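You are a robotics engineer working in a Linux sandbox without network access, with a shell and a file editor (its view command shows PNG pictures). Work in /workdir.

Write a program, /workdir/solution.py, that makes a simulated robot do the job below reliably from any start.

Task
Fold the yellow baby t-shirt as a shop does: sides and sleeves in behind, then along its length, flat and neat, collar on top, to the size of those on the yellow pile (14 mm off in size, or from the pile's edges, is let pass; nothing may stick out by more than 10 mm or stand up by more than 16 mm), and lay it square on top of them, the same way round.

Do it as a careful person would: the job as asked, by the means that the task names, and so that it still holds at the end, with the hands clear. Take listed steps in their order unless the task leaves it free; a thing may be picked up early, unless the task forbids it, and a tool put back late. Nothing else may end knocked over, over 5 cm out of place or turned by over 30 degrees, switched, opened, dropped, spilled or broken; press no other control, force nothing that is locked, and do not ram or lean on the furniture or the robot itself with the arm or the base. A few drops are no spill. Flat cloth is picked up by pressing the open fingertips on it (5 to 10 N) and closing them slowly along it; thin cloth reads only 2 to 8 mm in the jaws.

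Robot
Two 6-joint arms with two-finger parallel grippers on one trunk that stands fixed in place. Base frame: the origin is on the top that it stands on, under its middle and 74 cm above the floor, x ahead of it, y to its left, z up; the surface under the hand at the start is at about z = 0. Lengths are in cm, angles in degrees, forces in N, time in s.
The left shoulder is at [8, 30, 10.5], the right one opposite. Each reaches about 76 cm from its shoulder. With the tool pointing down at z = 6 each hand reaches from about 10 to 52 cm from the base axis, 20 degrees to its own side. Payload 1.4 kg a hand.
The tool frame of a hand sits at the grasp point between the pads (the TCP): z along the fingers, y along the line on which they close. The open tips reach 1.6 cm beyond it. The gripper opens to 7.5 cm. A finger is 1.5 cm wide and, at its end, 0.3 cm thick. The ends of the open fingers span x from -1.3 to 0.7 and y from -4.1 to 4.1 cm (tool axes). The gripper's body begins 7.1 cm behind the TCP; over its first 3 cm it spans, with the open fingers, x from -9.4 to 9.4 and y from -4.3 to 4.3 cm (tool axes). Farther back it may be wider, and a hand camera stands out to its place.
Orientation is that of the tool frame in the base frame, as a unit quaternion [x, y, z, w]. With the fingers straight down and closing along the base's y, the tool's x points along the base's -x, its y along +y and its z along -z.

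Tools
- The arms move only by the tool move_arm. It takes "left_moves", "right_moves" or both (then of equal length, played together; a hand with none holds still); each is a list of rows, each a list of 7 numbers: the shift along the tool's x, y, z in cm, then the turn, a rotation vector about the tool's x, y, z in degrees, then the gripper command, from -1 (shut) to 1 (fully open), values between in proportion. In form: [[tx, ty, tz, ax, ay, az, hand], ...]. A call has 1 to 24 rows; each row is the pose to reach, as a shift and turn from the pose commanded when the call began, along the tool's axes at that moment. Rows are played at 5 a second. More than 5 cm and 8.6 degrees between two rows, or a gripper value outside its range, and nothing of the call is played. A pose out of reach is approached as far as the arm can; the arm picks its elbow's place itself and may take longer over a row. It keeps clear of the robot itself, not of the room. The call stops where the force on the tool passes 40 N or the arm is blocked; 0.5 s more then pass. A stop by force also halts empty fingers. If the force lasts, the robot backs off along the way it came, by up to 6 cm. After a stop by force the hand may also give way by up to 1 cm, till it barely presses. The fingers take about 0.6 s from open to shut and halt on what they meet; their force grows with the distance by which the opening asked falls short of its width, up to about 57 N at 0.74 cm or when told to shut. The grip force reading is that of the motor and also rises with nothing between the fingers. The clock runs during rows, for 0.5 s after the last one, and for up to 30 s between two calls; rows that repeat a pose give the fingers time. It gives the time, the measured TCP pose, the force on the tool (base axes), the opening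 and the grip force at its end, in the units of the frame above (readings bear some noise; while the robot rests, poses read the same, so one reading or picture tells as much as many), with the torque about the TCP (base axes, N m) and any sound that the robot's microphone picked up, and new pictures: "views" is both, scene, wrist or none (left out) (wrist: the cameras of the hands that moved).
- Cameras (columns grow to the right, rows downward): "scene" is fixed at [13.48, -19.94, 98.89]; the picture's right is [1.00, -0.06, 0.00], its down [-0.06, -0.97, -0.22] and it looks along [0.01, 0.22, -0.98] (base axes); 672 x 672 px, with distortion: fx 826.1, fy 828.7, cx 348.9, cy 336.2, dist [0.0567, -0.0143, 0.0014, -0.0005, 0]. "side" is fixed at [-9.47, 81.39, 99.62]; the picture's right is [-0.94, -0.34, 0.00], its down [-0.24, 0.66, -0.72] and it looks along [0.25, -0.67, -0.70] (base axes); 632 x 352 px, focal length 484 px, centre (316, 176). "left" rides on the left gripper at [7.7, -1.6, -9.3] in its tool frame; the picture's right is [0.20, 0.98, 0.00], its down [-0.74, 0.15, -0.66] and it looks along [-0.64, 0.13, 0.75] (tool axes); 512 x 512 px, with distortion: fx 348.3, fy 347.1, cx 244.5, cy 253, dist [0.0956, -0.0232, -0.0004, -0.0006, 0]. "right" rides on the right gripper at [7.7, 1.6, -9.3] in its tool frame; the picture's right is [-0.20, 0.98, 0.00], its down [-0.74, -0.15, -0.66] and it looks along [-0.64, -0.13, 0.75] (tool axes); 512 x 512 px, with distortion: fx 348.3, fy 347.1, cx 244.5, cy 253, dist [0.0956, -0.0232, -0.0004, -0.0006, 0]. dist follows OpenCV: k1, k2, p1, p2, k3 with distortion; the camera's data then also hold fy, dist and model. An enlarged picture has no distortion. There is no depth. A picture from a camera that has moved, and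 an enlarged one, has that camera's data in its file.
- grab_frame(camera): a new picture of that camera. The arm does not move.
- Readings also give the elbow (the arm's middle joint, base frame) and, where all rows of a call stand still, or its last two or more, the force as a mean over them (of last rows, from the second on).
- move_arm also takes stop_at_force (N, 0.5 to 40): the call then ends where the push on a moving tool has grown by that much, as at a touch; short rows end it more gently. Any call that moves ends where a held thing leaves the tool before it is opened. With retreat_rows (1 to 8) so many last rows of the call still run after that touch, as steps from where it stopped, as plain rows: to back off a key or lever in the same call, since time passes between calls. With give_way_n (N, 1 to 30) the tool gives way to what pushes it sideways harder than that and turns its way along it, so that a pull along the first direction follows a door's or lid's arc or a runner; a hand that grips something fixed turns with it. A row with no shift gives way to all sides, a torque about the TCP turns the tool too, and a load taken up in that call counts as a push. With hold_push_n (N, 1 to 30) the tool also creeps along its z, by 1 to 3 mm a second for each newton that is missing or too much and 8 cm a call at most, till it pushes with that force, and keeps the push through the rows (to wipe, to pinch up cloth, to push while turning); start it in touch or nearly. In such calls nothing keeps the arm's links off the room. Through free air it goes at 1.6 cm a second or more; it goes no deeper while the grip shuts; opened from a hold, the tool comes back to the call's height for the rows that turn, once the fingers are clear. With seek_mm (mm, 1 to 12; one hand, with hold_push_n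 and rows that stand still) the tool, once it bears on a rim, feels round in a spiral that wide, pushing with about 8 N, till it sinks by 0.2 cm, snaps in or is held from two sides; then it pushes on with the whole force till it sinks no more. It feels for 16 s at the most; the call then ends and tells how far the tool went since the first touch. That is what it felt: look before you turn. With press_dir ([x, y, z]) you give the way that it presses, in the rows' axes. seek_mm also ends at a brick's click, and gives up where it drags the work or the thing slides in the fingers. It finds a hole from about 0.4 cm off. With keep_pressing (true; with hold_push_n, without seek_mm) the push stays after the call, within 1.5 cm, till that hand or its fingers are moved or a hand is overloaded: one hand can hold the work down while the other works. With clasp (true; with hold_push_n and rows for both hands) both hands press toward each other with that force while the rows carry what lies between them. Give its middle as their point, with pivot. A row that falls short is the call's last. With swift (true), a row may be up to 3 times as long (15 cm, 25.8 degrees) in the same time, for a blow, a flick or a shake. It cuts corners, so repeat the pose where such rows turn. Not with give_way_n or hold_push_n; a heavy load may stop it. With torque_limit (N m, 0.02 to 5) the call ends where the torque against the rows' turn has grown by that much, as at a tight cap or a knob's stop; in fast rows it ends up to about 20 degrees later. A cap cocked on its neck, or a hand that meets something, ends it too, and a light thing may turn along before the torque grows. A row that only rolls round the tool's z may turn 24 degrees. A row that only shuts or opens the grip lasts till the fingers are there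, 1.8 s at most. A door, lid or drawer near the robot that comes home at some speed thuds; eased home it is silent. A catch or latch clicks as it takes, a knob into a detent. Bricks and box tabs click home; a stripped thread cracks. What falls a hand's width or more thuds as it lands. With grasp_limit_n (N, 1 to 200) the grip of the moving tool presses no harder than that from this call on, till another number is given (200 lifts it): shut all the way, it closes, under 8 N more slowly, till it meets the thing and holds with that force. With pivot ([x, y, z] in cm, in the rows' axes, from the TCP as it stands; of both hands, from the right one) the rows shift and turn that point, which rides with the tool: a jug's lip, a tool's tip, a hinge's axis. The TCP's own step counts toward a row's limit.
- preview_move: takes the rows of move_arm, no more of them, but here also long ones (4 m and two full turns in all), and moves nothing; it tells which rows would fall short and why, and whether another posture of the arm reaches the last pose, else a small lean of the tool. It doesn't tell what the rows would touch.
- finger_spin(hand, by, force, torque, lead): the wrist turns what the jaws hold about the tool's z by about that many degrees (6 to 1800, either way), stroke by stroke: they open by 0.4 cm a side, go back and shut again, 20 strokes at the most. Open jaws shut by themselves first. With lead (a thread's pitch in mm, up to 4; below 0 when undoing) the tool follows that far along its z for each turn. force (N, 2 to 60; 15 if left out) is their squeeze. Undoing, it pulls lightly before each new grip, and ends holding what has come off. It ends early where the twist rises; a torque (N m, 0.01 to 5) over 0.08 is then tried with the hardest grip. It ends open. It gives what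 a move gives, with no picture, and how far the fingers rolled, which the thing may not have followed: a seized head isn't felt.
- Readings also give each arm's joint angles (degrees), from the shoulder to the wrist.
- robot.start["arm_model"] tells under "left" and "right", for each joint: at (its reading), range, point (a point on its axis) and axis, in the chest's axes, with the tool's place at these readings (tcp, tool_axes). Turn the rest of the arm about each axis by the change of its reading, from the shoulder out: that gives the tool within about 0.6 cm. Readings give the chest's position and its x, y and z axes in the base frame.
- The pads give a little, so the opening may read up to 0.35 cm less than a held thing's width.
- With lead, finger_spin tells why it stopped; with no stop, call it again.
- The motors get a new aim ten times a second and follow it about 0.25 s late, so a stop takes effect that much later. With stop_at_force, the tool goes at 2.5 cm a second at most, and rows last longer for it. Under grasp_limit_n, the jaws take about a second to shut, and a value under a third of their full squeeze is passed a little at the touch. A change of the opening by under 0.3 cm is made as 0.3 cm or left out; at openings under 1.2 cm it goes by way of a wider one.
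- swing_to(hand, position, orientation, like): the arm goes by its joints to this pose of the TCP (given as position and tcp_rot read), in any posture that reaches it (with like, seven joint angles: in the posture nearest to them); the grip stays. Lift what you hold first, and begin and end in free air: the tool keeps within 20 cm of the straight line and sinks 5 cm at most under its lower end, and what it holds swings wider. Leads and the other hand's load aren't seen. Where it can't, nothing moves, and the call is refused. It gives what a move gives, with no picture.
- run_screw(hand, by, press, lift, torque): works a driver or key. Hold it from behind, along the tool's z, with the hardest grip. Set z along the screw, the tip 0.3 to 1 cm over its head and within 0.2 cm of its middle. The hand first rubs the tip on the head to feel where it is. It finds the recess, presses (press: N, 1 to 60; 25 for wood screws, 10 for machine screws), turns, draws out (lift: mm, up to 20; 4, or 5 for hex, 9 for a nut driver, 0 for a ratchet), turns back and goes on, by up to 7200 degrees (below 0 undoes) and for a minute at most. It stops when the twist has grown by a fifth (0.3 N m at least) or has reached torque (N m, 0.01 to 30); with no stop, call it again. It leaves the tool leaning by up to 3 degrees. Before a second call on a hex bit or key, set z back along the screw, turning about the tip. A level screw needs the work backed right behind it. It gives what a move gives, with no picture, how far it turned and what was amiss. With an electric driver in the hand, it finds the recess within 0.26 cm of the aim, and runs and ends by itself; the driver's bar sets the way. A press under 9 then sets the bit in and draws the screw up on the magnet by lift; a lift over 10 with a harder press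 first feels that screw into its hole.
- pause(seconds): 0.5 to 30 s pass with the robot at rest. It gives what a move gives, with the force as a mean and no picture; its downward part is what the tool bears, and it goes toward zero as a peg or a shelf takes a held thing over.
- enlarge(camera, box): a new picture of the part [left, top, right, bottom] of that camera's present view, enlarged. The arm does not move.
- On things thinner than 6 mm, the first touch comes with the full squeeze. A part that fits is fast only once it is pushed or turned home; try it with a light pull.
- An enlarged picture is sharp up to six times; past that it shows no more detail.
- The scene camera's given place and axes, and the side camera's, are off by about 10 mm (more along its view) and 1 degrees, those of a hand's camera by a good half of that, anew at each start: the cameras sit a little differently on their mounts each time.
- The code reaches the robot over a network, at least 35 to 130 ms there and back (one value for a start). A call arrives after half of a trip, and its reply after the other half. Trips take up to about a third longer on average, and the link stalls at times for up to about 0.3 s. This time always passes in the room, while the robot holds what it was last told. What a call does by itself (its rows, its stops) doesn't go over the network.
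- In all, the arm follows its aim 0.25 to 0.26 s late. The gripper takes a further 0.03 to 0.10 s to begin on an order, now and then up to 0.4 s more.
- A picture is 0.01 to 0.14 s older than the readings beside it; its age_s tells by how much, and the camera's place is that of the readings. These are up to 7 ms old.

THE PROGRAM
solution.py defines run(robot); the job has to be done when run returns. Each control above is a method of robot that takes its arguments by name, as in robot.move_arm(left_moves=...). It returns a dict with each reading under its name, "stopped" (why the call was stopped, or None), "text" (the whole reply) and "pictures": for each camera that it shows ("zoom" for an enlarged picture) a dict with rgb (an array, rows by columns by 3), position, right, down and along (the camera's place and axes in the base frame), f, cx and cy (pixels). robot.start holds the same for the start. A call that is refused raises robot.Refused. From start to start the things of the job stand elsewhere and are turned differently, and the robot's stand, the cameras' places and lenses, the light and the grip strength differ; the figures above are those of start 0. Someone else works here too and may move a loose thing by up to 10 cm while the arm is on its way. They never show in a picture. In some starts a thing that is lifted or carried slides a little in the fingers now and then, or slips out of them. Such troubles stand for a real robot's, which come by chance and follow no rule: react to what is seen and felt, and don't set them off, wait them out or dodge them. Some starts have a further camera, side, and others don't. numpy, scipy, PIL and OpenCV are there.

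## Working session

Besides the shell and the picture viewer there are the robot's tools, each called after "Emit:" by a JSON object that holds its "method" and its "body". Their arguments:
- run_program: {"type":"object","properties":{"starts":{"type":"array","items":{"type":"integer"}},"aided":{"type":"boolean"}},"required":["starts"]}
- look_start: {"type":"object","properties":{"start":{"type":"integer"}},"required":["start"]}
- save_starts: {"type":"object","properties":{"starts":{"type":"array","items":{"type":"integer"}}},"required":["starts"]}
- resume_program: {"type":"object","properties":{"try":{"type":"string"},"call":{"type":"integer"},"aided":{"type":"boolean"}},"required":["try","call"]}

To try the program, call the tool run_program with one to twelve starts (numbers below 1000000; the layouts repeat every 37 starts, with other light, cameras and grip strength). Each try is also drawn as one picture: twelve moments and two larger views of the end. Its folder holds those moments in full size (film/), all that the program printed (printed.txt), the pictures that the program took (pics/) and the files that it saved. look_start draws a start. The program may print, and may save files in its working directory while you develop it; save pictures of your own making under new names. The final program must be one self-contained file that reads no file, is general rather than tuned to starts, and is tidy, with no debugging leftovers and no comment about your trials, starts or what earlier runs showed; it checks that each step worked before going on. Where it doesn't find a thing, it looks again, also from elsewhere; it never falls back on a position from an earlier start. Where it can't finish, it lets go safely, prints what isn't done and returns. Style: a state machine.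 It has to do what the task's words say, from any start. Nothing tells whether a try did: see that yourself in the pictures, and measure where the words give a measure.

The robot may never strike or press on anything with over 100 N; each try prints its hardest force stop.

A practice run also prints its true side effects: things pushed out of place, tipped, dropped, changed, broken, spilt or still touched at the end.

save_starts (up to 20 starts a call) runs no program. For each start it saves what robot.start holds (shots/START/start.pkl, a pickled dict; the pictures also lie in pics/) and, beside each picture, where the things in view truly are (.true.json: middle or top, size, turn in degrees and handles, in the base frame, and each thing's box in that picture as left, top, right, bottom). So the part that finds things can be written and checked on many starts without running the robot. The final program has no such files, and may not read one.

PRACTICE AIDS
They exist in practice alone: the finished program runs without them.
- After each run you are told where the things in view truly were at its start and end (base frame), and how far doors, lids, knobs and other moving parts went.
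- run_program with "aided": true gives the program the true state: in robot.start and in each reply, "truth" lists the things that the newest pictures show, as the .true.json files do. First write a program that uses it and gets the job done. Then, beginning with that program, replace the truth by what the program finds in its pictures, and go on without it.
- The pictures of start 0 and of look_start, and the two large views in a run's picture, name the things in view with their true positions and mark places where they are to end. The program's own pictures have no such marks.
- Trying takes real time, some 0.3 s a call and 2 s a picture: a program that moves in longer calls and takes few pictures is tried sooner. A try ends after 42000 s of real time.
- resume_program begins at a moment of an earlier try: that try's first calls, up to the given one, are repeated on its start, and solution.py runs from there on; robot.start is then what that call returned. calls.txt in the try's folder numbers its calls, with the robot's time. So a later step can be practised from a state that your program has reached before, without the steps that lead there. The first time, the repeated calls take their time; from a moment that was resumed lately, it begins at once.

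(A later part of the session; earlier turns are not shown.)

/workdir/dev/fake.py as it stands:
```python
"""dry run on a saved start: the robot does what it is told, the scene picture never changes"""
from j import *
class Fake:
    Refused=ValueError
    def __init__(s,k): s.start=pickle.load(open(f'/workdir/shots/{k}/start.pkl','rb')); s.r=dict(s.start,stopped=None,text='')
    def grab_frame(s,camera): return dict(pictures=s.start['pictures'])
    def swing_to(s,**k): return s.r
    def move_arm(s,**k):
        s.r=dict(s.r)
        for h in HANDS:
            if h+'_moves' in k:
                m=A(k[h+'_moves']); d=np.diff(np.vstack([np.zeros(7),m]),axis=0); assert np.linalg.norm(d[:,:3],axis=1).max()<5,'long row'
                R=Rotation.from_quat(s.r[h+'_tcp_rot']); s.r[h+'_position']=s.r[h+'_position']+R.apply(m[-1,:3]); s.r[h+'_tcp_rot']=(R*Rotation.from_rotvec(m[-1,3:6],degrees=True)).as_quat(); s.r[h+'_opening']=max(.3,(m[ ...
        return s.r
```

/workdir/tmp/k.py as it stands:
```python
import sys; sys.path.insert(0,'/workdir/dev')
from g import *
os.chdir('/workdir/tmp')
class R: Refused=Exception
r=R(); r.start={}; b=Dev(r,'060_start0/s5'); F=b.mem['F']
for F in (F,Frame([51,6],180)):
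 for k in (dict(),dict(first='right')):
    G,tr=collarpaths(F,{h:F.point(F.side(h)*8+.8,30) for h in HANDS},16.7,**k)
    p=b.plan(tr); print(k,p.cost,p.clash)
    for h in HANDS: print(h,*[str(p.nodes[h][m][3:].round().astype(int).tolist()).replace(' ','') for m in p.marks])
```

View /workdir/tmp/a.jpg

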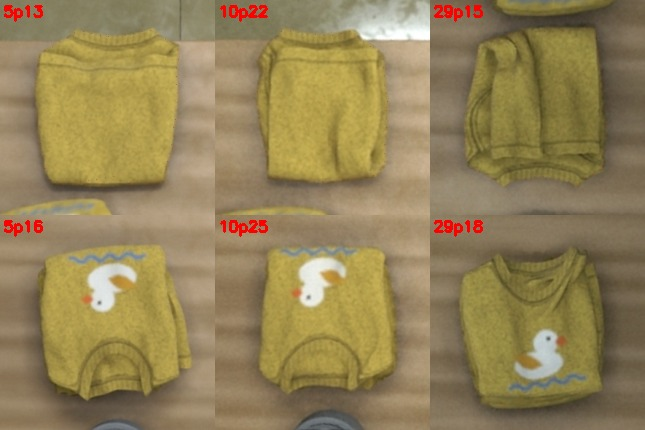

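```bash
cd /workdir && grep -hE "NOTE (laid|square|end|Q|B|K|V)" runs/117_start{5,10,29}/log.txt | cut -c1-260; cat dev/j.py dev/k.py; ls runs/117_start4 | head -50
```

```text
NOTE K [15.8 17.7] 0
NOTE K [16.8 17.9] 0
NOTE K [16.6 18.2] 0
NOTE K [16.6 18. ] 0
NOTE V [-0.2  0.4] 2.3
NOTE laid top 11.8 mid [ 0.4 -0.7] neck [-1.4  6.5] c [7.4,-7.7] [-6.0,-8.1] [-6.8,6.4] [7.8,6.5] p [0. 0.] 0
NOTE square top 9.1 mid [ 0.4 -0.7] neck [-0.3  7.9] c [7.3,-8.0] [-5.9,-8.7] [-8.0,5.9] [8.8,6.7] p [0. 0.] 0
NOTE Q [-8.4 -8.8] [8.5 8.9] [ 0.4 -4.5]
NOTE B [-0.3 -0.2] -7
NOTE B [ 0.4 -1.1] -5
NOTE end top 9.3 mid [ 0.4 -0.7] neck [-0.   7.9] c [-6.1,-8.7] [-7.8,6.1] [7.5,7.4] [7.1,-8.4] P [ 1.4 -0.1] 0 [-0.2,0.4] [1.0,0.7]
NOTE K [15.8 17.5] 1
NOTE K [15.8 18. ] 1
NOTE K [15.7 17.9] 0
NOTE K [15.8 17.9] 0
NOTE V [0.1 1.1] 0.2
NOTE K [15.2 17.7] -1
NOTE K [15.1 17.6] 0
NOTE V [0.1 1. ] 0.2
NOTE laid top 11.5 mid [-0.  -0.9] neck [-0.1  7.4] c [6.2,-7.8] [-7.0,-7.9] [-4.5,6.7] [6.0,6.5] p [0. 0.] 0
NOTE square top 8.9 mid [ 0.3 -0.9] neck [-0.4  7.6] c [6.8,-8.3] [-6.1,-8.8] [-7.0,6.4] [7.0,6.5] p [0. 0.] 0
NOTE Q [-7.9 -9.3] [8.3 7.8] [-0.2 -5.7]
NOTE B [0.4 0.3] -3
NOTE end top 9.1 mid [ 0.1 -0.8] neck [-0.3  7.7] c [-6.4,-8.5] [-6.9,6.8] [7.0,6.5] [7.2,-7.6] P [ 0.4 -0.1] -2 [-0.7,0.2] [0.1,0.5]
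NOTE K [16.1 17.7] 1
NOTE K [16.4 18.2] -2
NOTE K [16.2 18.4] -92
NOTE K [16.3 18.4] -178
NOTE K [16.3 18.1] -178
NOTE V [0.6 0.1] 2.2
NOTE laid top 12.6 mid [-0.3 -0.8] neck [-1.6  4.3] c [6.6,-7.2] [-7.5,-8.3] [-7.3,6.3] [6.6,6.4] p [0. 0.] 0
NOTE square top 9.8 mid [ 0.1 -0.6] neck [-0.6  7.3] c [6.9,-7.7] [-7.1,-8.2] [-7.4,6.5] [7.7,6.4] p [0. 0.] 0
NOTE Q [-8.1 -8.4] [8.  8.2] [-0.9 -4.4]
NOTE B [-0.8  1.8] -3
NOTE end top 9.8 mid [-0.5 -0.7] neck [-1.4  7.2] c [6.6,-7.5] [-7.4,-8.6] [-8.3,6.1] [6.9,6.5] P [0.1 0.3] -7 [-0.5,0.4] [1.1,2.2]
"""dev harness round src/job.py"""
import sys,os,time,pickle,traceback; sys.path[:0]=['/workdir/src','/workdir/dev']
from job import *
import job,hands,vision
from h import variant,startno,Proxy,A
class DJ(Job):
    def __init__(s,robot,state=None):
        s.f=open('log.txt','w',buffering=1); s.t0=time.time(); s.n=0; s.keep=[]
        if not state: Job.__init__(s,Proxy(robot)); return
        s.robot=Proxy(robot); d=pickle.load(open(state if state[0]=='/' else '/workdir/runs/'+state+'.pkl','rb')); s.robot.calls=d.pop('calls'); s.robot.truth=d.pop('truth'); s.astray=set(); s.__dict__.update(d)
        for k,v in dict(pushes=0,doubtful=False,tucks=0,layings=1,fresh_starts=0,flared=None,half_length=8.9,fold_order=HANDS,sides_folded=0,strokes=0,just_spread=False,pile_moved=False,stacked=False,visits=Counter(),troubles=Counter(),top=None).items(): s.__dict__.setdefault(k,v)
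        if 'farthest' not in d: s.farthest=FARTHEST_X+10*(s.home is not None and s.home.up[0]<0)
        if 'model' not in d:
            st=pickle.load(open(f'/workdir/shots/{startno()}/start.pkl','rb')); s.model={h:Arm(st['arm_model'][h],A(st['chest position'])) for h in HANDS}; s.arm=dict(s.model); s.pile_view=None; s.toward_robot=s.home.up[0]<0
    def log(s,*a): print(*a,file=s.f)
    def save(s,name):
        d={k:v for k,v in s.__dict__.items() if k not in('f','robot','t0','keep','watch')}; d['reading']={k:v for k,v in s.reading.items() if k!='pictures'}
        pickle.dump(dict(d,calls=s.robot.calls,truth=s.robot.truth),open(name+'.pkl','wb'))
    def plan(s,paths):
        t=time.process_time(); p=super().plan(paths); s.last=p; return p
    def play(s,plan,*a,**k):
        if plan.done==0: s.log(f'  plan cost={plan.cost:.0f} clash={plan.clash:.1f}')
        super().play(plan,*a,**k)
    def send(s,nodes,**k):
        try: super().send(nodes,**k)
        finally:
            s.log(f"  #{s.robot.calls} t={s.reading['time_s']:.0f} w={time.time()-s.t0:.0f}",*[f"|{h[0]} {s.tip(h).round(1)} d={(s.tip(h)-s.aim[h][:3]).round(1)} {s.aim[h][3:].round()} o={s.opening(h)} f={s.reading[h+'_force'][2]}" for h in nodes])
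    def rejoined(s,nodes): s.log('DETOUR',[l[:150] for l in s.reading['text'].split('\n') if 'reach' in l]); return super().rejoined(nodes)
    def pinch(s,grips):
        c=s.robot.calls
        try: super().pinch(grips)
        finally: s.log('PINCH calls',s.robot.calls-c,*[(h[0],s.opening(h)) for h in grips])
    def offset(s,h,shape):
        o=super().offset(h,shape); s.log('OFFSET',h,o.round(2)); return o*getattr(s,'trust',1)
    def things(s): t=s.robot.truth; return [] if not t else t['things'] if isinstance(t,dict) else t
    top=None
    def find_pile(s):
        super().find_pile(); P=[x for x in s.things() if x['name'].startswith('folded')]; s.top=next((Frame(x['centre'][:2],x['yaw']+90) for x in P if x['centre'][2]>4),None); s.log('PILE',s.pile.origin.round(1),round(s.pile.angle%360),*[(x['centre'],x['yaw']+90) for x in P if x['centre'][2]>4])
    def find_shirt(s,*a,**k):
        sh=super().find_shirt(*a,**k); s.n+=1; v=sh.map.view; c=s.place.point(0,17) if s.place else sh.centre; s.picture(f'p{s.n:02d}',v,Frame(*((c,0) if sh.area>400 or s.shape is None or sh.map.height<1 else (sh.centre,0))),26 if sh.map.height<1 else 15,sh.map.height,sh)
        x=[x for x in s.things() if x['name'].startswith('yellow baby')]; s.log('SHIRT',s.n,round(sh.area),*[f"top={t['top_z']} z={t['centre'][2]} open={t['lies_open']}" for t in x]); return sh
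    def picture(s,name,v,F,half,z,sh=None,n=420):
        U,L=np.meshgrid(np.linspace(half,-half,n),np.linspace(half,-half,n),indexing='ij'); im=cv2.remap(v.rgb,v.pixels(np.dstack([F.point(L,U),np.full(U.shape,z)])).astype(np.float32),None,cv2.INTER_CUBIC)
        if sh is not None:
            for l in ((half-F.local(sh.outline[::4]))*n/2/half).astype(int): cv2.circle(im,tuple(int(x) for x in l),0,(255,0,0),-1)
        cv2.imwrite(name+'.jpg',im[...,::-1])
    def report(s,name):
        s.park(); s.n+=1; s.picture(f'p{s.n:02d}',s.scene(),Frame(s.pile.origin,0),15,7.6)
        T=s.things(); x=[x for x in T if x['name'].startswith('yellow baby')]; P=[p for p in T if p['name'].startswith('folded') and p['centre'][2]>4]
        F=Frame(P[0]['centre'][:2],P[0]['yaw']+90) if P else s.top or s.pile
        if x: s.log('NOTE',name,'top',x[0]['top_z'],'mid',F.local(x[0]['centre'][:2]).round(1),'neck',F.local(x[0]['neck'][:2]).round(1),'c',*[str(F.local(c[:2]).round(1).tolist()).replace(' ','') for c in x[0]['corners']],'P' if P else 'p',F.local(s.pile.origin).round(1),round(wrap(s.pile.angle-F.angle)),*[str(F.local(p['centre'][:2]).round(1).tolist()).replace(' ','') for p in T if name=='end' and p['name'].startswith('folded') and p['centre'][2]<4])
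    def finish(s): s.loaded and s.report('end'); return super().finish()
    def smooth(s): s.report('laid'); return super().smooth()
    def square_up(s): s.report('square'); return super().square_up()
    def overlook(s,p):
        v=super().overlook(p); s.n+=1; cv2.imwrite(f'p{s.n:02d}.jpg',v.rgb[...,::-1]); s.log('OVER',np.round(p),v.position.round(1)); return v
    def recal(s): s.park(); s.calibration=Calibration(s.robot.grab_frame(camera='scene')['pictures']['scene'])
    def side(s,name,c,half=25):
        try: v=View(s.robot.grab_frame(camera='side')['pictures']['side'])
        except Exception: return
        m=v.pixels(A(c,float)); r=min(170,half*v.lens[0,0]/distance(c,v.position)); m=np.clip(m,r,A(v.rgb.shape[1::-1])-r)
        cv2.imwrite(name+'.jpg',cv2.resize(s.robot.enlarge(camera='side',box=[int(x) for x in(*(m-r),*(m+r))])['pictures']['zoom']['rgb'],(500,500))[...,::-1])
    def drive(s,first='learn_arms',until=None,limit=30):
        state=getattr(s,first)
        for k in range(limit):
            name=s.name=state.__name__; s.log('STATE',name,'call',s.robot.calls); s.save(f'{name}_{s.robot.calls}')
            if name==until or (until and name in until.split()) or sum(s.troubles.values())>s.most: break
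            state=s.step(state)
            if state is None: break
    watch={}; name=""; most=5
    def snap(s,hands,half=16):
        c=np.mean([s.tip(h) for h in hands],0); s.n+=1
        if len(hands)==1:
            h=next(iter(hands)); cv2.imwrite(f'p{s.n:02d}.jpg',s.robot.grab_frame(camera=h)['pictures'][h]['rgb'][...,::-1]); s.n+=1
        s.side(f'p{s.n:02d}',[c[0],c[1],max(c[2]-6,2)],half)
    def let_go(s,plan,opening=2):
        W=s.watch.get(s.name,())
        for i in W:
            if 0<=i<len(plan.marks)-3: s.play(plan,i); s.snap(plan.nodes)
        s.play(plan,-3)
        if -3 in W: s.snap(plan.nodes)
        s.shift({h:(0,0,0) for h in plan.nodes},opening=opening)
        if -2 in W: s.snap(plan.nodes)
        s.play(plan)
        if -1 in W: s.snap(plan.nodes)
    def rest(s):
        try: s.go({h:[Stop((40,30*SIDE[h],16),90,HOLD,(0,0))] for h in HANDS})
        except Trouble: pass
"""flip study"""
from j import *
class Done(Exception): pass
class K(DJ):
    def snap(s,hands,half=14):
        c=np.mean([s.tip(h) for h in hands],0)
        s.n+=1; s.picture(f'p{s.n:02d}',s.scene(),Frame(c[:2],0),13,c[2])
        if s.stop_at is not None and s.last.done>=s.last.marks[s.stop_at]: raise Done
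    stop_at=None
    def wr(s,hands=HANDS):
        for h in hands:
            v=View(s.robot.grab_frame(camera=h)['pictures'][h]); m=np.clip(v.pixels(s.tip(h)).astype(int),150,362)
            s.n+=1; cv2.imwrite(f'p{s.n:02d}.jpg',v.rgb[m[1]-150:m[1]+150,m[0]-150:m[0]+150,::-1])
calls.txt
check_length_250.pkl
check_sides_216.pkl
check_sides_225.pkl
check_stack_298.pkl
draw_sleeves_199.pkl
draw_sleeves_204.pkl
end_316.pkl
fetch_pile_268.pkl
fetch_pile_273.pkl
fetch_pile_278.pkl
film
film.png
fold_length_231.pkl
fold_side_209.pkl
fold_side_218.pkl
give_up_315.pkl
learn_arms_0.pkl
log.txt
look_over_107.pkl
look_over_118.pkl
look_over_129.pkl
look_over_140.pkl
look_over_152.pkl
look_over_164.pkl
look_over_175.pkl
look_over_186.pkl
look_over_197.pkl
look_over_202.pkl
look_over_207.pkl
look_over_60.pkl
look_over_63.pkl
look_over_74.pkl
look_over_86.pkl
p01.jpg
p02.jpg
p03.jpg
p04.jpg
p05.jpg
p06.jpg
p07.jpg
p08.jpg
p09.jpg
p10.jpg
p11.jpg
p12.jpg
p13.jpg
p14.jpg
p15.jpg
p16.jpg
```

```bash
cd /workdir && cat dev/seq.py dev/grid.py; echo; awk '/STATE stack/,0' runs/117_start4/log.txt | cut -c1-230 | head -70
```

```text
import sys,glob,os,cv2,numpy as np,re
# seq.py RUN starts states : the first look in each of these states, cropped alike
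T=[]; s=int(os.environ.get('S',190)); states=sys.argv[3].split(',')
for k in sys.argv[2].split(','):
    r=f'/workdir/runs/{sys.argv[1]}_start{k}'; got={}; st=''
    for l in open(r+'/log.txt'):
        w=l.split()
        if l.startswith('STATE'): st=w[1]
        if l.startswith('SHIRT'): got.setdefault(st,[]).append(int(w[1]))
    for st in states:
        nm,i=(st.split(':')+['0'])[:2]; n=got[nm][int(i)]; im=cv2.imread(f'{r}/p{n:02d}.jpg')
        im=im[35:-35,35:-35] if nm in('press','turn_packet','stack') else im[30:-60,45:-45]
        im=cv2.resize(im,(s,s),interpolation=cv2.INTER_AREA); cv2.putText(im,f'{k}{nm[:6]}',(3,14),0,.5,(0,0,255),2); T.append(im)
c=int(os.environ.get('C',8)); T+=[0*T[0]]*(-len(T)%c)
cv2.imwrite('/workdir/tmp/a.jpg',np.vstack([np.hstack(T[i:i+c]) for i in range(0,len(T),c)]),[1,92])
import sys,glob,os,cv2,numpy as np
# grid.py RUN start:first-last ... : chosen looks
T=[]; s=int(os.environ.get('S',250))
for a in sys.argv[2:]:
    k,r=a.split(':'); 
    for part in r.split(','):
        lo,hi=(part.split('-')+[part])[:2] if '-' in part else (part,part)
        for i in range(int(lo),int(hi)+1):
            f=f'/workdir/runs/{sys.argv[1]}_start{k}/p{i:02d}.jpg'
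            im=cv2.resize(cv2.imread(f),(s,s),interpolation=cv2.INTER_AREA) if os.path.exists(f) else np.zeros((s,s,3),np.uint8)
            cv2.putText(im,f'{k}p{i}',(3,16),0,.55,(0,0,255),2); T.append(im)
c=min(len(T),int(os.environ.get('C',6))); T+=[0*T[0]]*(-len(T)%c)
cv2.imwrite('/workdir/tmp/a.jpg',np.vstack([np.hstack(T[i:i+c]) for i in range(0,len(T),c)]),[1,92])

STATE stack call 279
SHIRT 25 249 top=4.2 z=1.2 open=0.29
NOTE K [15.1 18.9] 176
  plan cost=2 clash=-1.9
  #281 t=763 w=5907 |r [37.9 -0.3 20.6] d=[ 0.2 -0.2 -0. ] [-78.  -1.  28.] o=7.49 f=1.2
OVER [38.  2.] [37.7  2.1 33.3]
NOTE V [ 0.5 -0.3] -0.7
  plan cost=1 clash=-1.7
  #282 t=768 w=5911 |r [ 15.1 -49.8  13.8] d=[ 0.1  0.2 -0.2] [-36.   9. -10.] o=7.49 f=1.7
  plan cost=46 clash=-1.0
  #284 t=778 w=5920 |l [14.2  6.7  3.8] d=[-0. -0. -0.] [-166.    8.  -33.] o=4.79 f=2.2 |r [13.6 -6.5  3.9] d=[0.2 0.1 0.1] [160.  12.  32.] o=4.79 f=-0.3
  plan cost=33 clash=-1.0
  #286 t=781 w=5927 |l [14.2  6.6  1.7] d=[-0.  -0.1  0.8] [-166.    8.  -33.] o=4.79 f=11.2 |r [13.5 -6.6  1.5] d=[0.1 0.  0.5] [160.  12.  32.] o=4.79 f=10.5
  #287 t=782 w=5936 |l [14.5  5.   1.7] d=[-0.3  0.3 -0.3] [-166.    8.  -33.] o=4.79 f=-0.3 |r [14.3 -4.9  1.6] d=[ 0.2 -0.2 -0.2] [160.  12.  32.] o=4.79 f=0.2
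  #288 t=784 w=5951 |l [14.9  3.9  1.7] d=[ 0.2 -0.8  1. ] [-166.    8.  -33.] o=0.66 f=3.7 |r [14.4 -4.3  0.9] d=[0.2 0.4 0.5] [160.  12.  32.] o=0.38 f=2.4
  #289 t=785 w=5961 |r [14.7 -3.6  1.6] d=[0.5 1.1 1.1] [160.  12.  32.] o=4.79 f=2.2
  #290 t=786 w=5971 |r [13.5 -6.7  4.6] d=[ 0.1 -0.1 -0.2] [160.  12.  32.] o=4.83 f=-3.2
  #291 t=787 w=5981 |r [13.5 -6.7  1.8] d=[ 0.1 -0.1  0.1] [160.  12.  32.] o=4.83 f=2.9
  #292 t=788 w=5990 |r [13.6 -6.5  1.4] d=[0.2 0.1 0.4] [160.  12.  32.] o=4.83 f=7.9
  #293 t=789 w=5998 |r [13.6 -6.6  1.4] d=[0.2 0.  0.7] [160.  12.  32.] o=4.83 f=14.6
  #294 t=790 w=6010 |r [14.3 -5.   1.5] d=[ 0.2 -0.3 -0.2] [160.  12.  32.] o=4.83 f=0.3
  #295 t=792 w=6027 |r [14.3 -4.3  0.8] d=[0.2 0.4 0.5] [160.  12.  32.] o=0.35 f=0.4
PINCH calls 9 ('l', 0.66) ('r', 0.35)
TROUBLE the fingers do not get hold of the cloth
  #296 t=793 w=6036 |l [14.8  4.3  1.2] d=[ 0.  -0.4  0.5] [-166.    8.  -33.] o=2.48 f=0.8 |r [14.4 -4.   1. ] d=[0.3 0.7 0.6] [160.  12.  32.] o=2.45 f=1.7
  #297 t=794 w=6043 |l [14.5  5.9  1.9] d=[ 0.1 -0.2  0.2] [-166.    8.  -33.] o=2.48 f=-1.2 |r [13.7 -5.9  1.2] d=[ 0.1  0.1 -0.1] [160.  12.  32.] o=2.45 f=-2.1
  #298 t=795 w=6048 |l [14.1  6.1  5.5] d=[-0.2 -0.  -0.2] [-166.    8.  -33.] o=2.48 f=-3.1 |r [13.7 -6.2  4.9] d=[ 0.  -0.1 -0.4] [160.  12.  32.] o=2.45 f=-2.9
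STATE check_stack call 298
STATE turn_packet call 298
  plan cost=4 clash=-1.5
  #300 t=802 w=6056 |l [14.9 50.  13.8] d=[-0.1  0.  -0.2] [-9.  9. 10.] o=2.48 f=3.4 |r [ 14.9 -50.2  14.1] d=[-0.1 -0.2  0.1] [ 24.   1. -10.] o=2.45 f=1.0
SHIRT 27 238 top=4.1 z=1.2 open=0.27
NOTE K [14.4 18.7] 178
TROUBLE the folded shirt measures 14.4 by 18.9 cm
  #302 t=803 w=6058 |l [14.9 50.  13.8] d=[-0.1  0.  -0.2] [-9.  9. 10.] o=2.48 f=1.2 |r [ 14.9 -50.3  14.1] d=[-0.1 -0.3  0.1] [ 24.   1. -10.] o=2.45 f=-0.1
STATE start_over call 302
STATE put_back call 302
  plan cost=2 clash=-1.5
  #305 t=818 w=6082 |l [ 33.3 -10.3  13.7] d=[-0.1  0.3 -0.3] [-119.  -20.  -40.] o=7.49 f=-2.9
STATE put_back call 305
  plan cost=3 clash=-1.4
  #307 t=824 w=6087 |l [15.2 50.1 14.2] d=[0.2 0.1 0.2] [-9. 17.  2.] o=7.49 f=1.0
PILE [ 30.3 -24.1] 326 ([30.4, -24.1, 5.0], -35.0)
NOTE B [0.8 6.5] -5
TROUBLE the pile cannot be pushed to its place
  #309 t=838 w=6110 |l [15.1 50.1 14.2] d=[0.1 0.1 0.2] [-9. 17.  2.] o=2.55 f=0.7 |r [ 14.9 -50.2  14.1] d=[-0.1 -0.2  0.1] [ 24.   1. -10.] o=2.45 f=0.2
STATE put_back call 309
PILE [ 30.3 -24. ] 326 ([30.4, -24.1, 5.0], -35.0)
NOTE B [0. 0.] 0
TROUBLE the pile cannot be pushed to its place
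  #311 t=851 w=6132 |l [15.1 50.1 14.2] d=[0.1 0.1 0.2] [-9. 17.  2.] o=2.55 f=-0.1 |r [ 14.9 -50.2  14.1] d=[-0.1 -0.2  0.1] [ 24.   1. -10.] o=2.45 f=1.2
STATE put_back call 311
PILE [ 30.3 -24. ] 326 ([30.4, -24.1, 5.0], -35.0)
NOTE B [ 0. -0.] 0
TROUBLE the pile cannot be pushed to its place
  #313 t=864 w=6152 |l [15.1 50.1 14.2] d=[0.1 0.1 0.2] [-9. 17.  2.] o=2.55 f=-0.4 |r [ 14.9 -50.2  14.1] d=[-0.1 -0.2  0.1] [ 24.   1. -10.] o=2.45 f=1.2
STATE put_back call 313
PILE [ 30.3 -24.1] 326 ([30.4, -24.1, 5.0], -35.0)
NOTE B [-0.  0.] 0
TROUBLE the pile cannot be pushed to its place
  #315 t=876 w=6172 |l [15.1 50.1 14.2] d=[0.1 0.1 0.2] [-9. 17.  2.] o=2.55 f=-0.1 |r [ 14.9 -50.2  14.1] d=[-0.1 -0.2  0.1] [ 24.   1. -10.] o=2.45 f=0.1
STATE give_up call 315
PILE [ 30.3 -24.1] 326 ([30.4, -24.1, 5.0], -35.0)
NOTE B [-0. -0.] 0
  plan cost=1 clash=-1.6
  #317 t=890 w=6192 |l [40.  29.7 16. ] d=[-0.  -0.3 -0. ] [ 0. 14.  0.] o=2.55 f=-4.6 |r [ 40.  -29.6  16.2] d=[-0.   0.4  0.2] [ 0. 14.  0.] o=2.45 f=-4.2
```

```bash
cd /workdir && awk '/STATE fetch_pile/,0' runs/117_start16/log.txt | cut -c1-200 | head -30; cat tmp/e18.py tmp/ld.py; cat tmp/d11.py
```

```text
STATE fetch_pile call 155
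PILE [ 23.6 -35.2] 30 ([23.4, -35.3, 5.0], 30.0)
  plan cost=2 clash=-1.6
  #158 t=395 w=2638 |r [37.6  1.3 13. ] d=[ 0.1 -0.2 -0.3] [-45.   8.   8.] o=7.5 f=2.9
  plan cost=1 clash=-2.0
  #159 t=400 w=2643 |r [ 15.  -50.2  14.2] d=[ 0.  -0.2  0.2] [-51.   9.  -2.] o=7.5 f=-0.4
  plan cost=2 clash=-1.7
  #161 t=404 w=2649 |r [37.6 -1.9 20.7] d=[ 0.2 -0.1  0.1] [-78.  -1.  28.] o=7.5 f=-4.6
OVER [38.  0.] [37.7 -0.3 33.7]
  plan cost=0 clash=-1.4
  #162 t=405 w=2651 |r [32.6 -2.5 21.6] d=[-0.  -0.1 -0. ] [-78.  -1.  28.] o=7.5 f=2.0
OVER [33. -1.] [32.8 -1.1 33.1]
  plan cost=0 clash=-2.2
  #163 t=406 w=2653 |r [36.4 -3.  20.5] d=[-0.1 -0.1 -0.1] [-78.  -1.  28.] o=7.5 f=-4.4
OVER [37. -1.] [36.6 -2.2 33.3]
  plan cost=0 clash=-1.4
  #164 t=411 w=2658 |l [23.2 47.7 20.7] d=[-0.1  0.1  0. ] [178.  28.   4.] o=7.5 f=-0.5
OVER [25 48] [25.  48.2 33. ]
  plan cost=2 clash=-1.4
  #165 t=415 w=2663 |r [ 23.4 -47.8  20.7] d=[ 0.2 -0.2  0.1] [-178.   28.   -4.] o=7.5 f=2.5
OVER [ 25 -48] [ 24.9 -48.1  33.7]
  plan cost=1 clash=-1.7
  #166 t=418 w=2666 |l [29.1 33.6 18.9] d=[-0.1  0.1  0.2] [138.  24. -14.] o=7.5 f=3.3
OVER [25 32] [30.9 32.8 31.1]
  plan cost=1 clash=-1.5
  #167 t=420 w=2669 |r [ 29.2 -33.7  18.8] d=[-0.  -0.2  0.1] [-138.   24.   14.] o=7.5 f=1.8
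OVER [ 25 -32] [ 30.7 -32.9  31.8]
TROUBLE the pile is not found
  #168 t=421 w=2670 |l [29.2 33.4 18.9] d=[-0.1 -0.   0.2] [138.  24. -14.] o=2.46 f=-0.1 |r [ 29.3 -33.5  18.8] d=[ 0.  -0.1  0.1] [-138.   24.   14.] o=2.46 f=0.0
STATE fetch_pile call 168
from ld import *
import glob
b=load(sorted(glob.glob('/workdir/runs/117_start9/survey_*.pkl'))[-1][14:-4]); print({h:b.aim[h].round() for h in HANDS})
try: b.park()
except Trouble as e: print(e)
nodes(b.last); n=b.last.nodes['left']; print(b.arm['left'].solve(n[:,:3],tool_rotation(n[:,3:]).as_matrix())[0].round())
import sys; sys.path.insert(0,'/workdir/dev')
from fake import *
class Halt(Exception): pass
def load(name):
    k=int(name.split('start')[1].split('/')[0].split('_')[0]); r=Fake(k); b=DJ(r,name); r.r=dict(b.reading,stopped=None,text=''); return b
def nodes(p,every=1):
    for h,n in p.nodes.items(): print(h,f'cost {p.cost:.0f} clash {p.clash:.1f}',*[str(x.round().astype(int).tolist()).replace(' ','') for x in n[::every]])
from ld import *
import glob
def dry(nm,state,**kw):
    b=load(nm); b.__dict__.update(kw); b.find_shirt=lambda *a,**k:b.shape; b.confirm=lambda s:None; b.offset=lambda h,s:np.zeros(2); b.find_pile=lambda:None; b.pinch=lambda g:None
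    try: r=getattr(b,state)(); print(nm,state,'->',r and r.__name__,f'{b.last.cost:.0f} {b.last.clash:.1f}')
    except Trouble as e: print(nm,state,'T',e)
for k in (0,20,22,28,33):
    r=f'/workdir/runs/116_start{k}/'
    for st in ('fold_side','fold_length','draw_sleeves','put_back','start_over'):
        f=sorted(glob.glob(r+(st if st!='start_over' else 'press')+'_[0-9]*.pkl'))[-1 if st!='put_back' else 0]; dry(f[14:-4],st)
```

```bash
cd /workdir && S=300 C=5 python3 dev/grid.py 117 4:19-20,25-27 16:12-18,22 && cp tmp/a.jpg tmp/b.jpg; grep -n "SHIRT\|STATE" runs/117_start4/log.txt | sed -n '40,75p' | tr '\n' ';' | cut -c1-1500; grep -n "SHIRT\|OVER" runs/117_start16/log.txt | tr '\n' ';' | cut -c1-1200
```

```text
297:STATE look_over call 197;300:SHIRT 13 890 top=3.2 z=0.5 open=0.93;302:STATE draw_sleeves call 199;306:STATE look_over call 202;309:SHIRT 14 881 top=2.1 z=0.4 open=0.93;311:STATE draw_sleeves call 204;315:STATE look_over call 207;318:SHIRT 15 886 top=2.1 z=0.4 open=0.94;320:STATE fold_side call 209;332:STATE check_sides call 216;335:SHIRT 16 667 top=3.5 z=0.7 open=0.72;337:STATE fold_side call 218;349:STATE check_sides call 225;352:SHIRT 17 444 top=3.6 z=0.9 open=0.48;355:STATE press_sides call 227;358:STATE fold_length call 231;361:SHIRT 18 457 top=3.3 z=0.8 open=0.49;381:STATE check_length call 250;384:SHIRT 19 245 top=5.1 z=1.4 open=0.28;385:STATE press call 252;386:SHIRT 20 241 top=5.1 z=1.4 open=0.28;390:STATE turn_packet call 255;393:SHIRT 21 246 top=4.4 z=1.2 open=0.28;397:STATE turn_packet call 259;400:SHIRT 22 248 top=4.2 z=1.2 open=0.29;404:STATE turn_packet call 263;407:SHIRT 23 249 top=4.2 z=1.2 open=0.28;411:STATE turn_packet call 266;414:SHIRT 24 249 top=4.2 z=1.2 open=0.29;416:STATE fetch_pile call 268;423:STATE fetch_pile call 273;430:STATE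 fetch_pile call 278;432:STATE stack call 279;433:SHIRT 25 249 top=4.2 z=1.2 open=0.29;459:STATE check_stack call 298;460:STATE turn_packet call 298;
68:SHIRT 1 309 top=5.2 z=1.7 open=0.35;75:SHIRT 2 322 top=4.2 z=1.4 open=0.35;94:SHIRT 3 594 top=2.5 z=0.6 open=0.63;113:SHIRT 4 808 top=2.9 z=0.6 open=0.85;122:SHIRT 5 853 top=2.3 z=0.5 open=0.9;131:SHIRT 6 851 top=1.9 z=0.5 open=0.91;148:SHIRT 7 693 top=3.4 z=0.7 open=0.75;165:SHIRT 8 682 top=3.4 z=0.7 open=0.73;182:SHIRT 9 442 top=4.7 z=1.0 open=0.48;191:SHIRT 10 452 top=3.0 z=0.8 open=0.49;207:SHIRT 11 251 top=4.3 z=1.5 open=0.29;209:SHIRT 12 247 top=4.3 z=1.5 open=0.29;216:SHIRT 13 257 top=4.4 z=1.3 open=0.29;223:SHIRT 14 257 top=4.3 z=1.2 open=0.29;230:SHIRT 15 257 top=4.0 z=1.2 open=0.29;240:OVER [38.  0.] [37.7 -0.3 33.7];243:OVER [33. -1.] [32.8 -1.1 33.1];246:OVER [37. -1.] [36.6 -2.2 33.3];249:OVER [25 48] [25.  48.2 33. ];252:OVER [ 25 -48] [ 24.9 -48.1  33.7];255:OVER [25 32] [30.9 32.8 31.1];258:OVER [ 25 -32] [ 30.7 -32.9  31.8];266:OVER [38.  0.] [37.5 -0.3 33.6];269:OVER [33. -1.] [33.1 -1.  33.6];272:OVER [30. -1.] [30.  -0.9 33.7];275:OVER [25 48] [25.  48.1 33. ];278:OVER [ 25 -48] [ 25.  -48.2  33.6];281:OVER [25 32] [30.8 32.8 31.3];284:OVER [ 25 -32] [ 30.6 -32.8  31.8];292:OVER [38.  0.] [37.2 -0.3 33.6];295:OVER [32. -1.] [32.6 -1.  33.5];298:OVER [29. -1.]
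```

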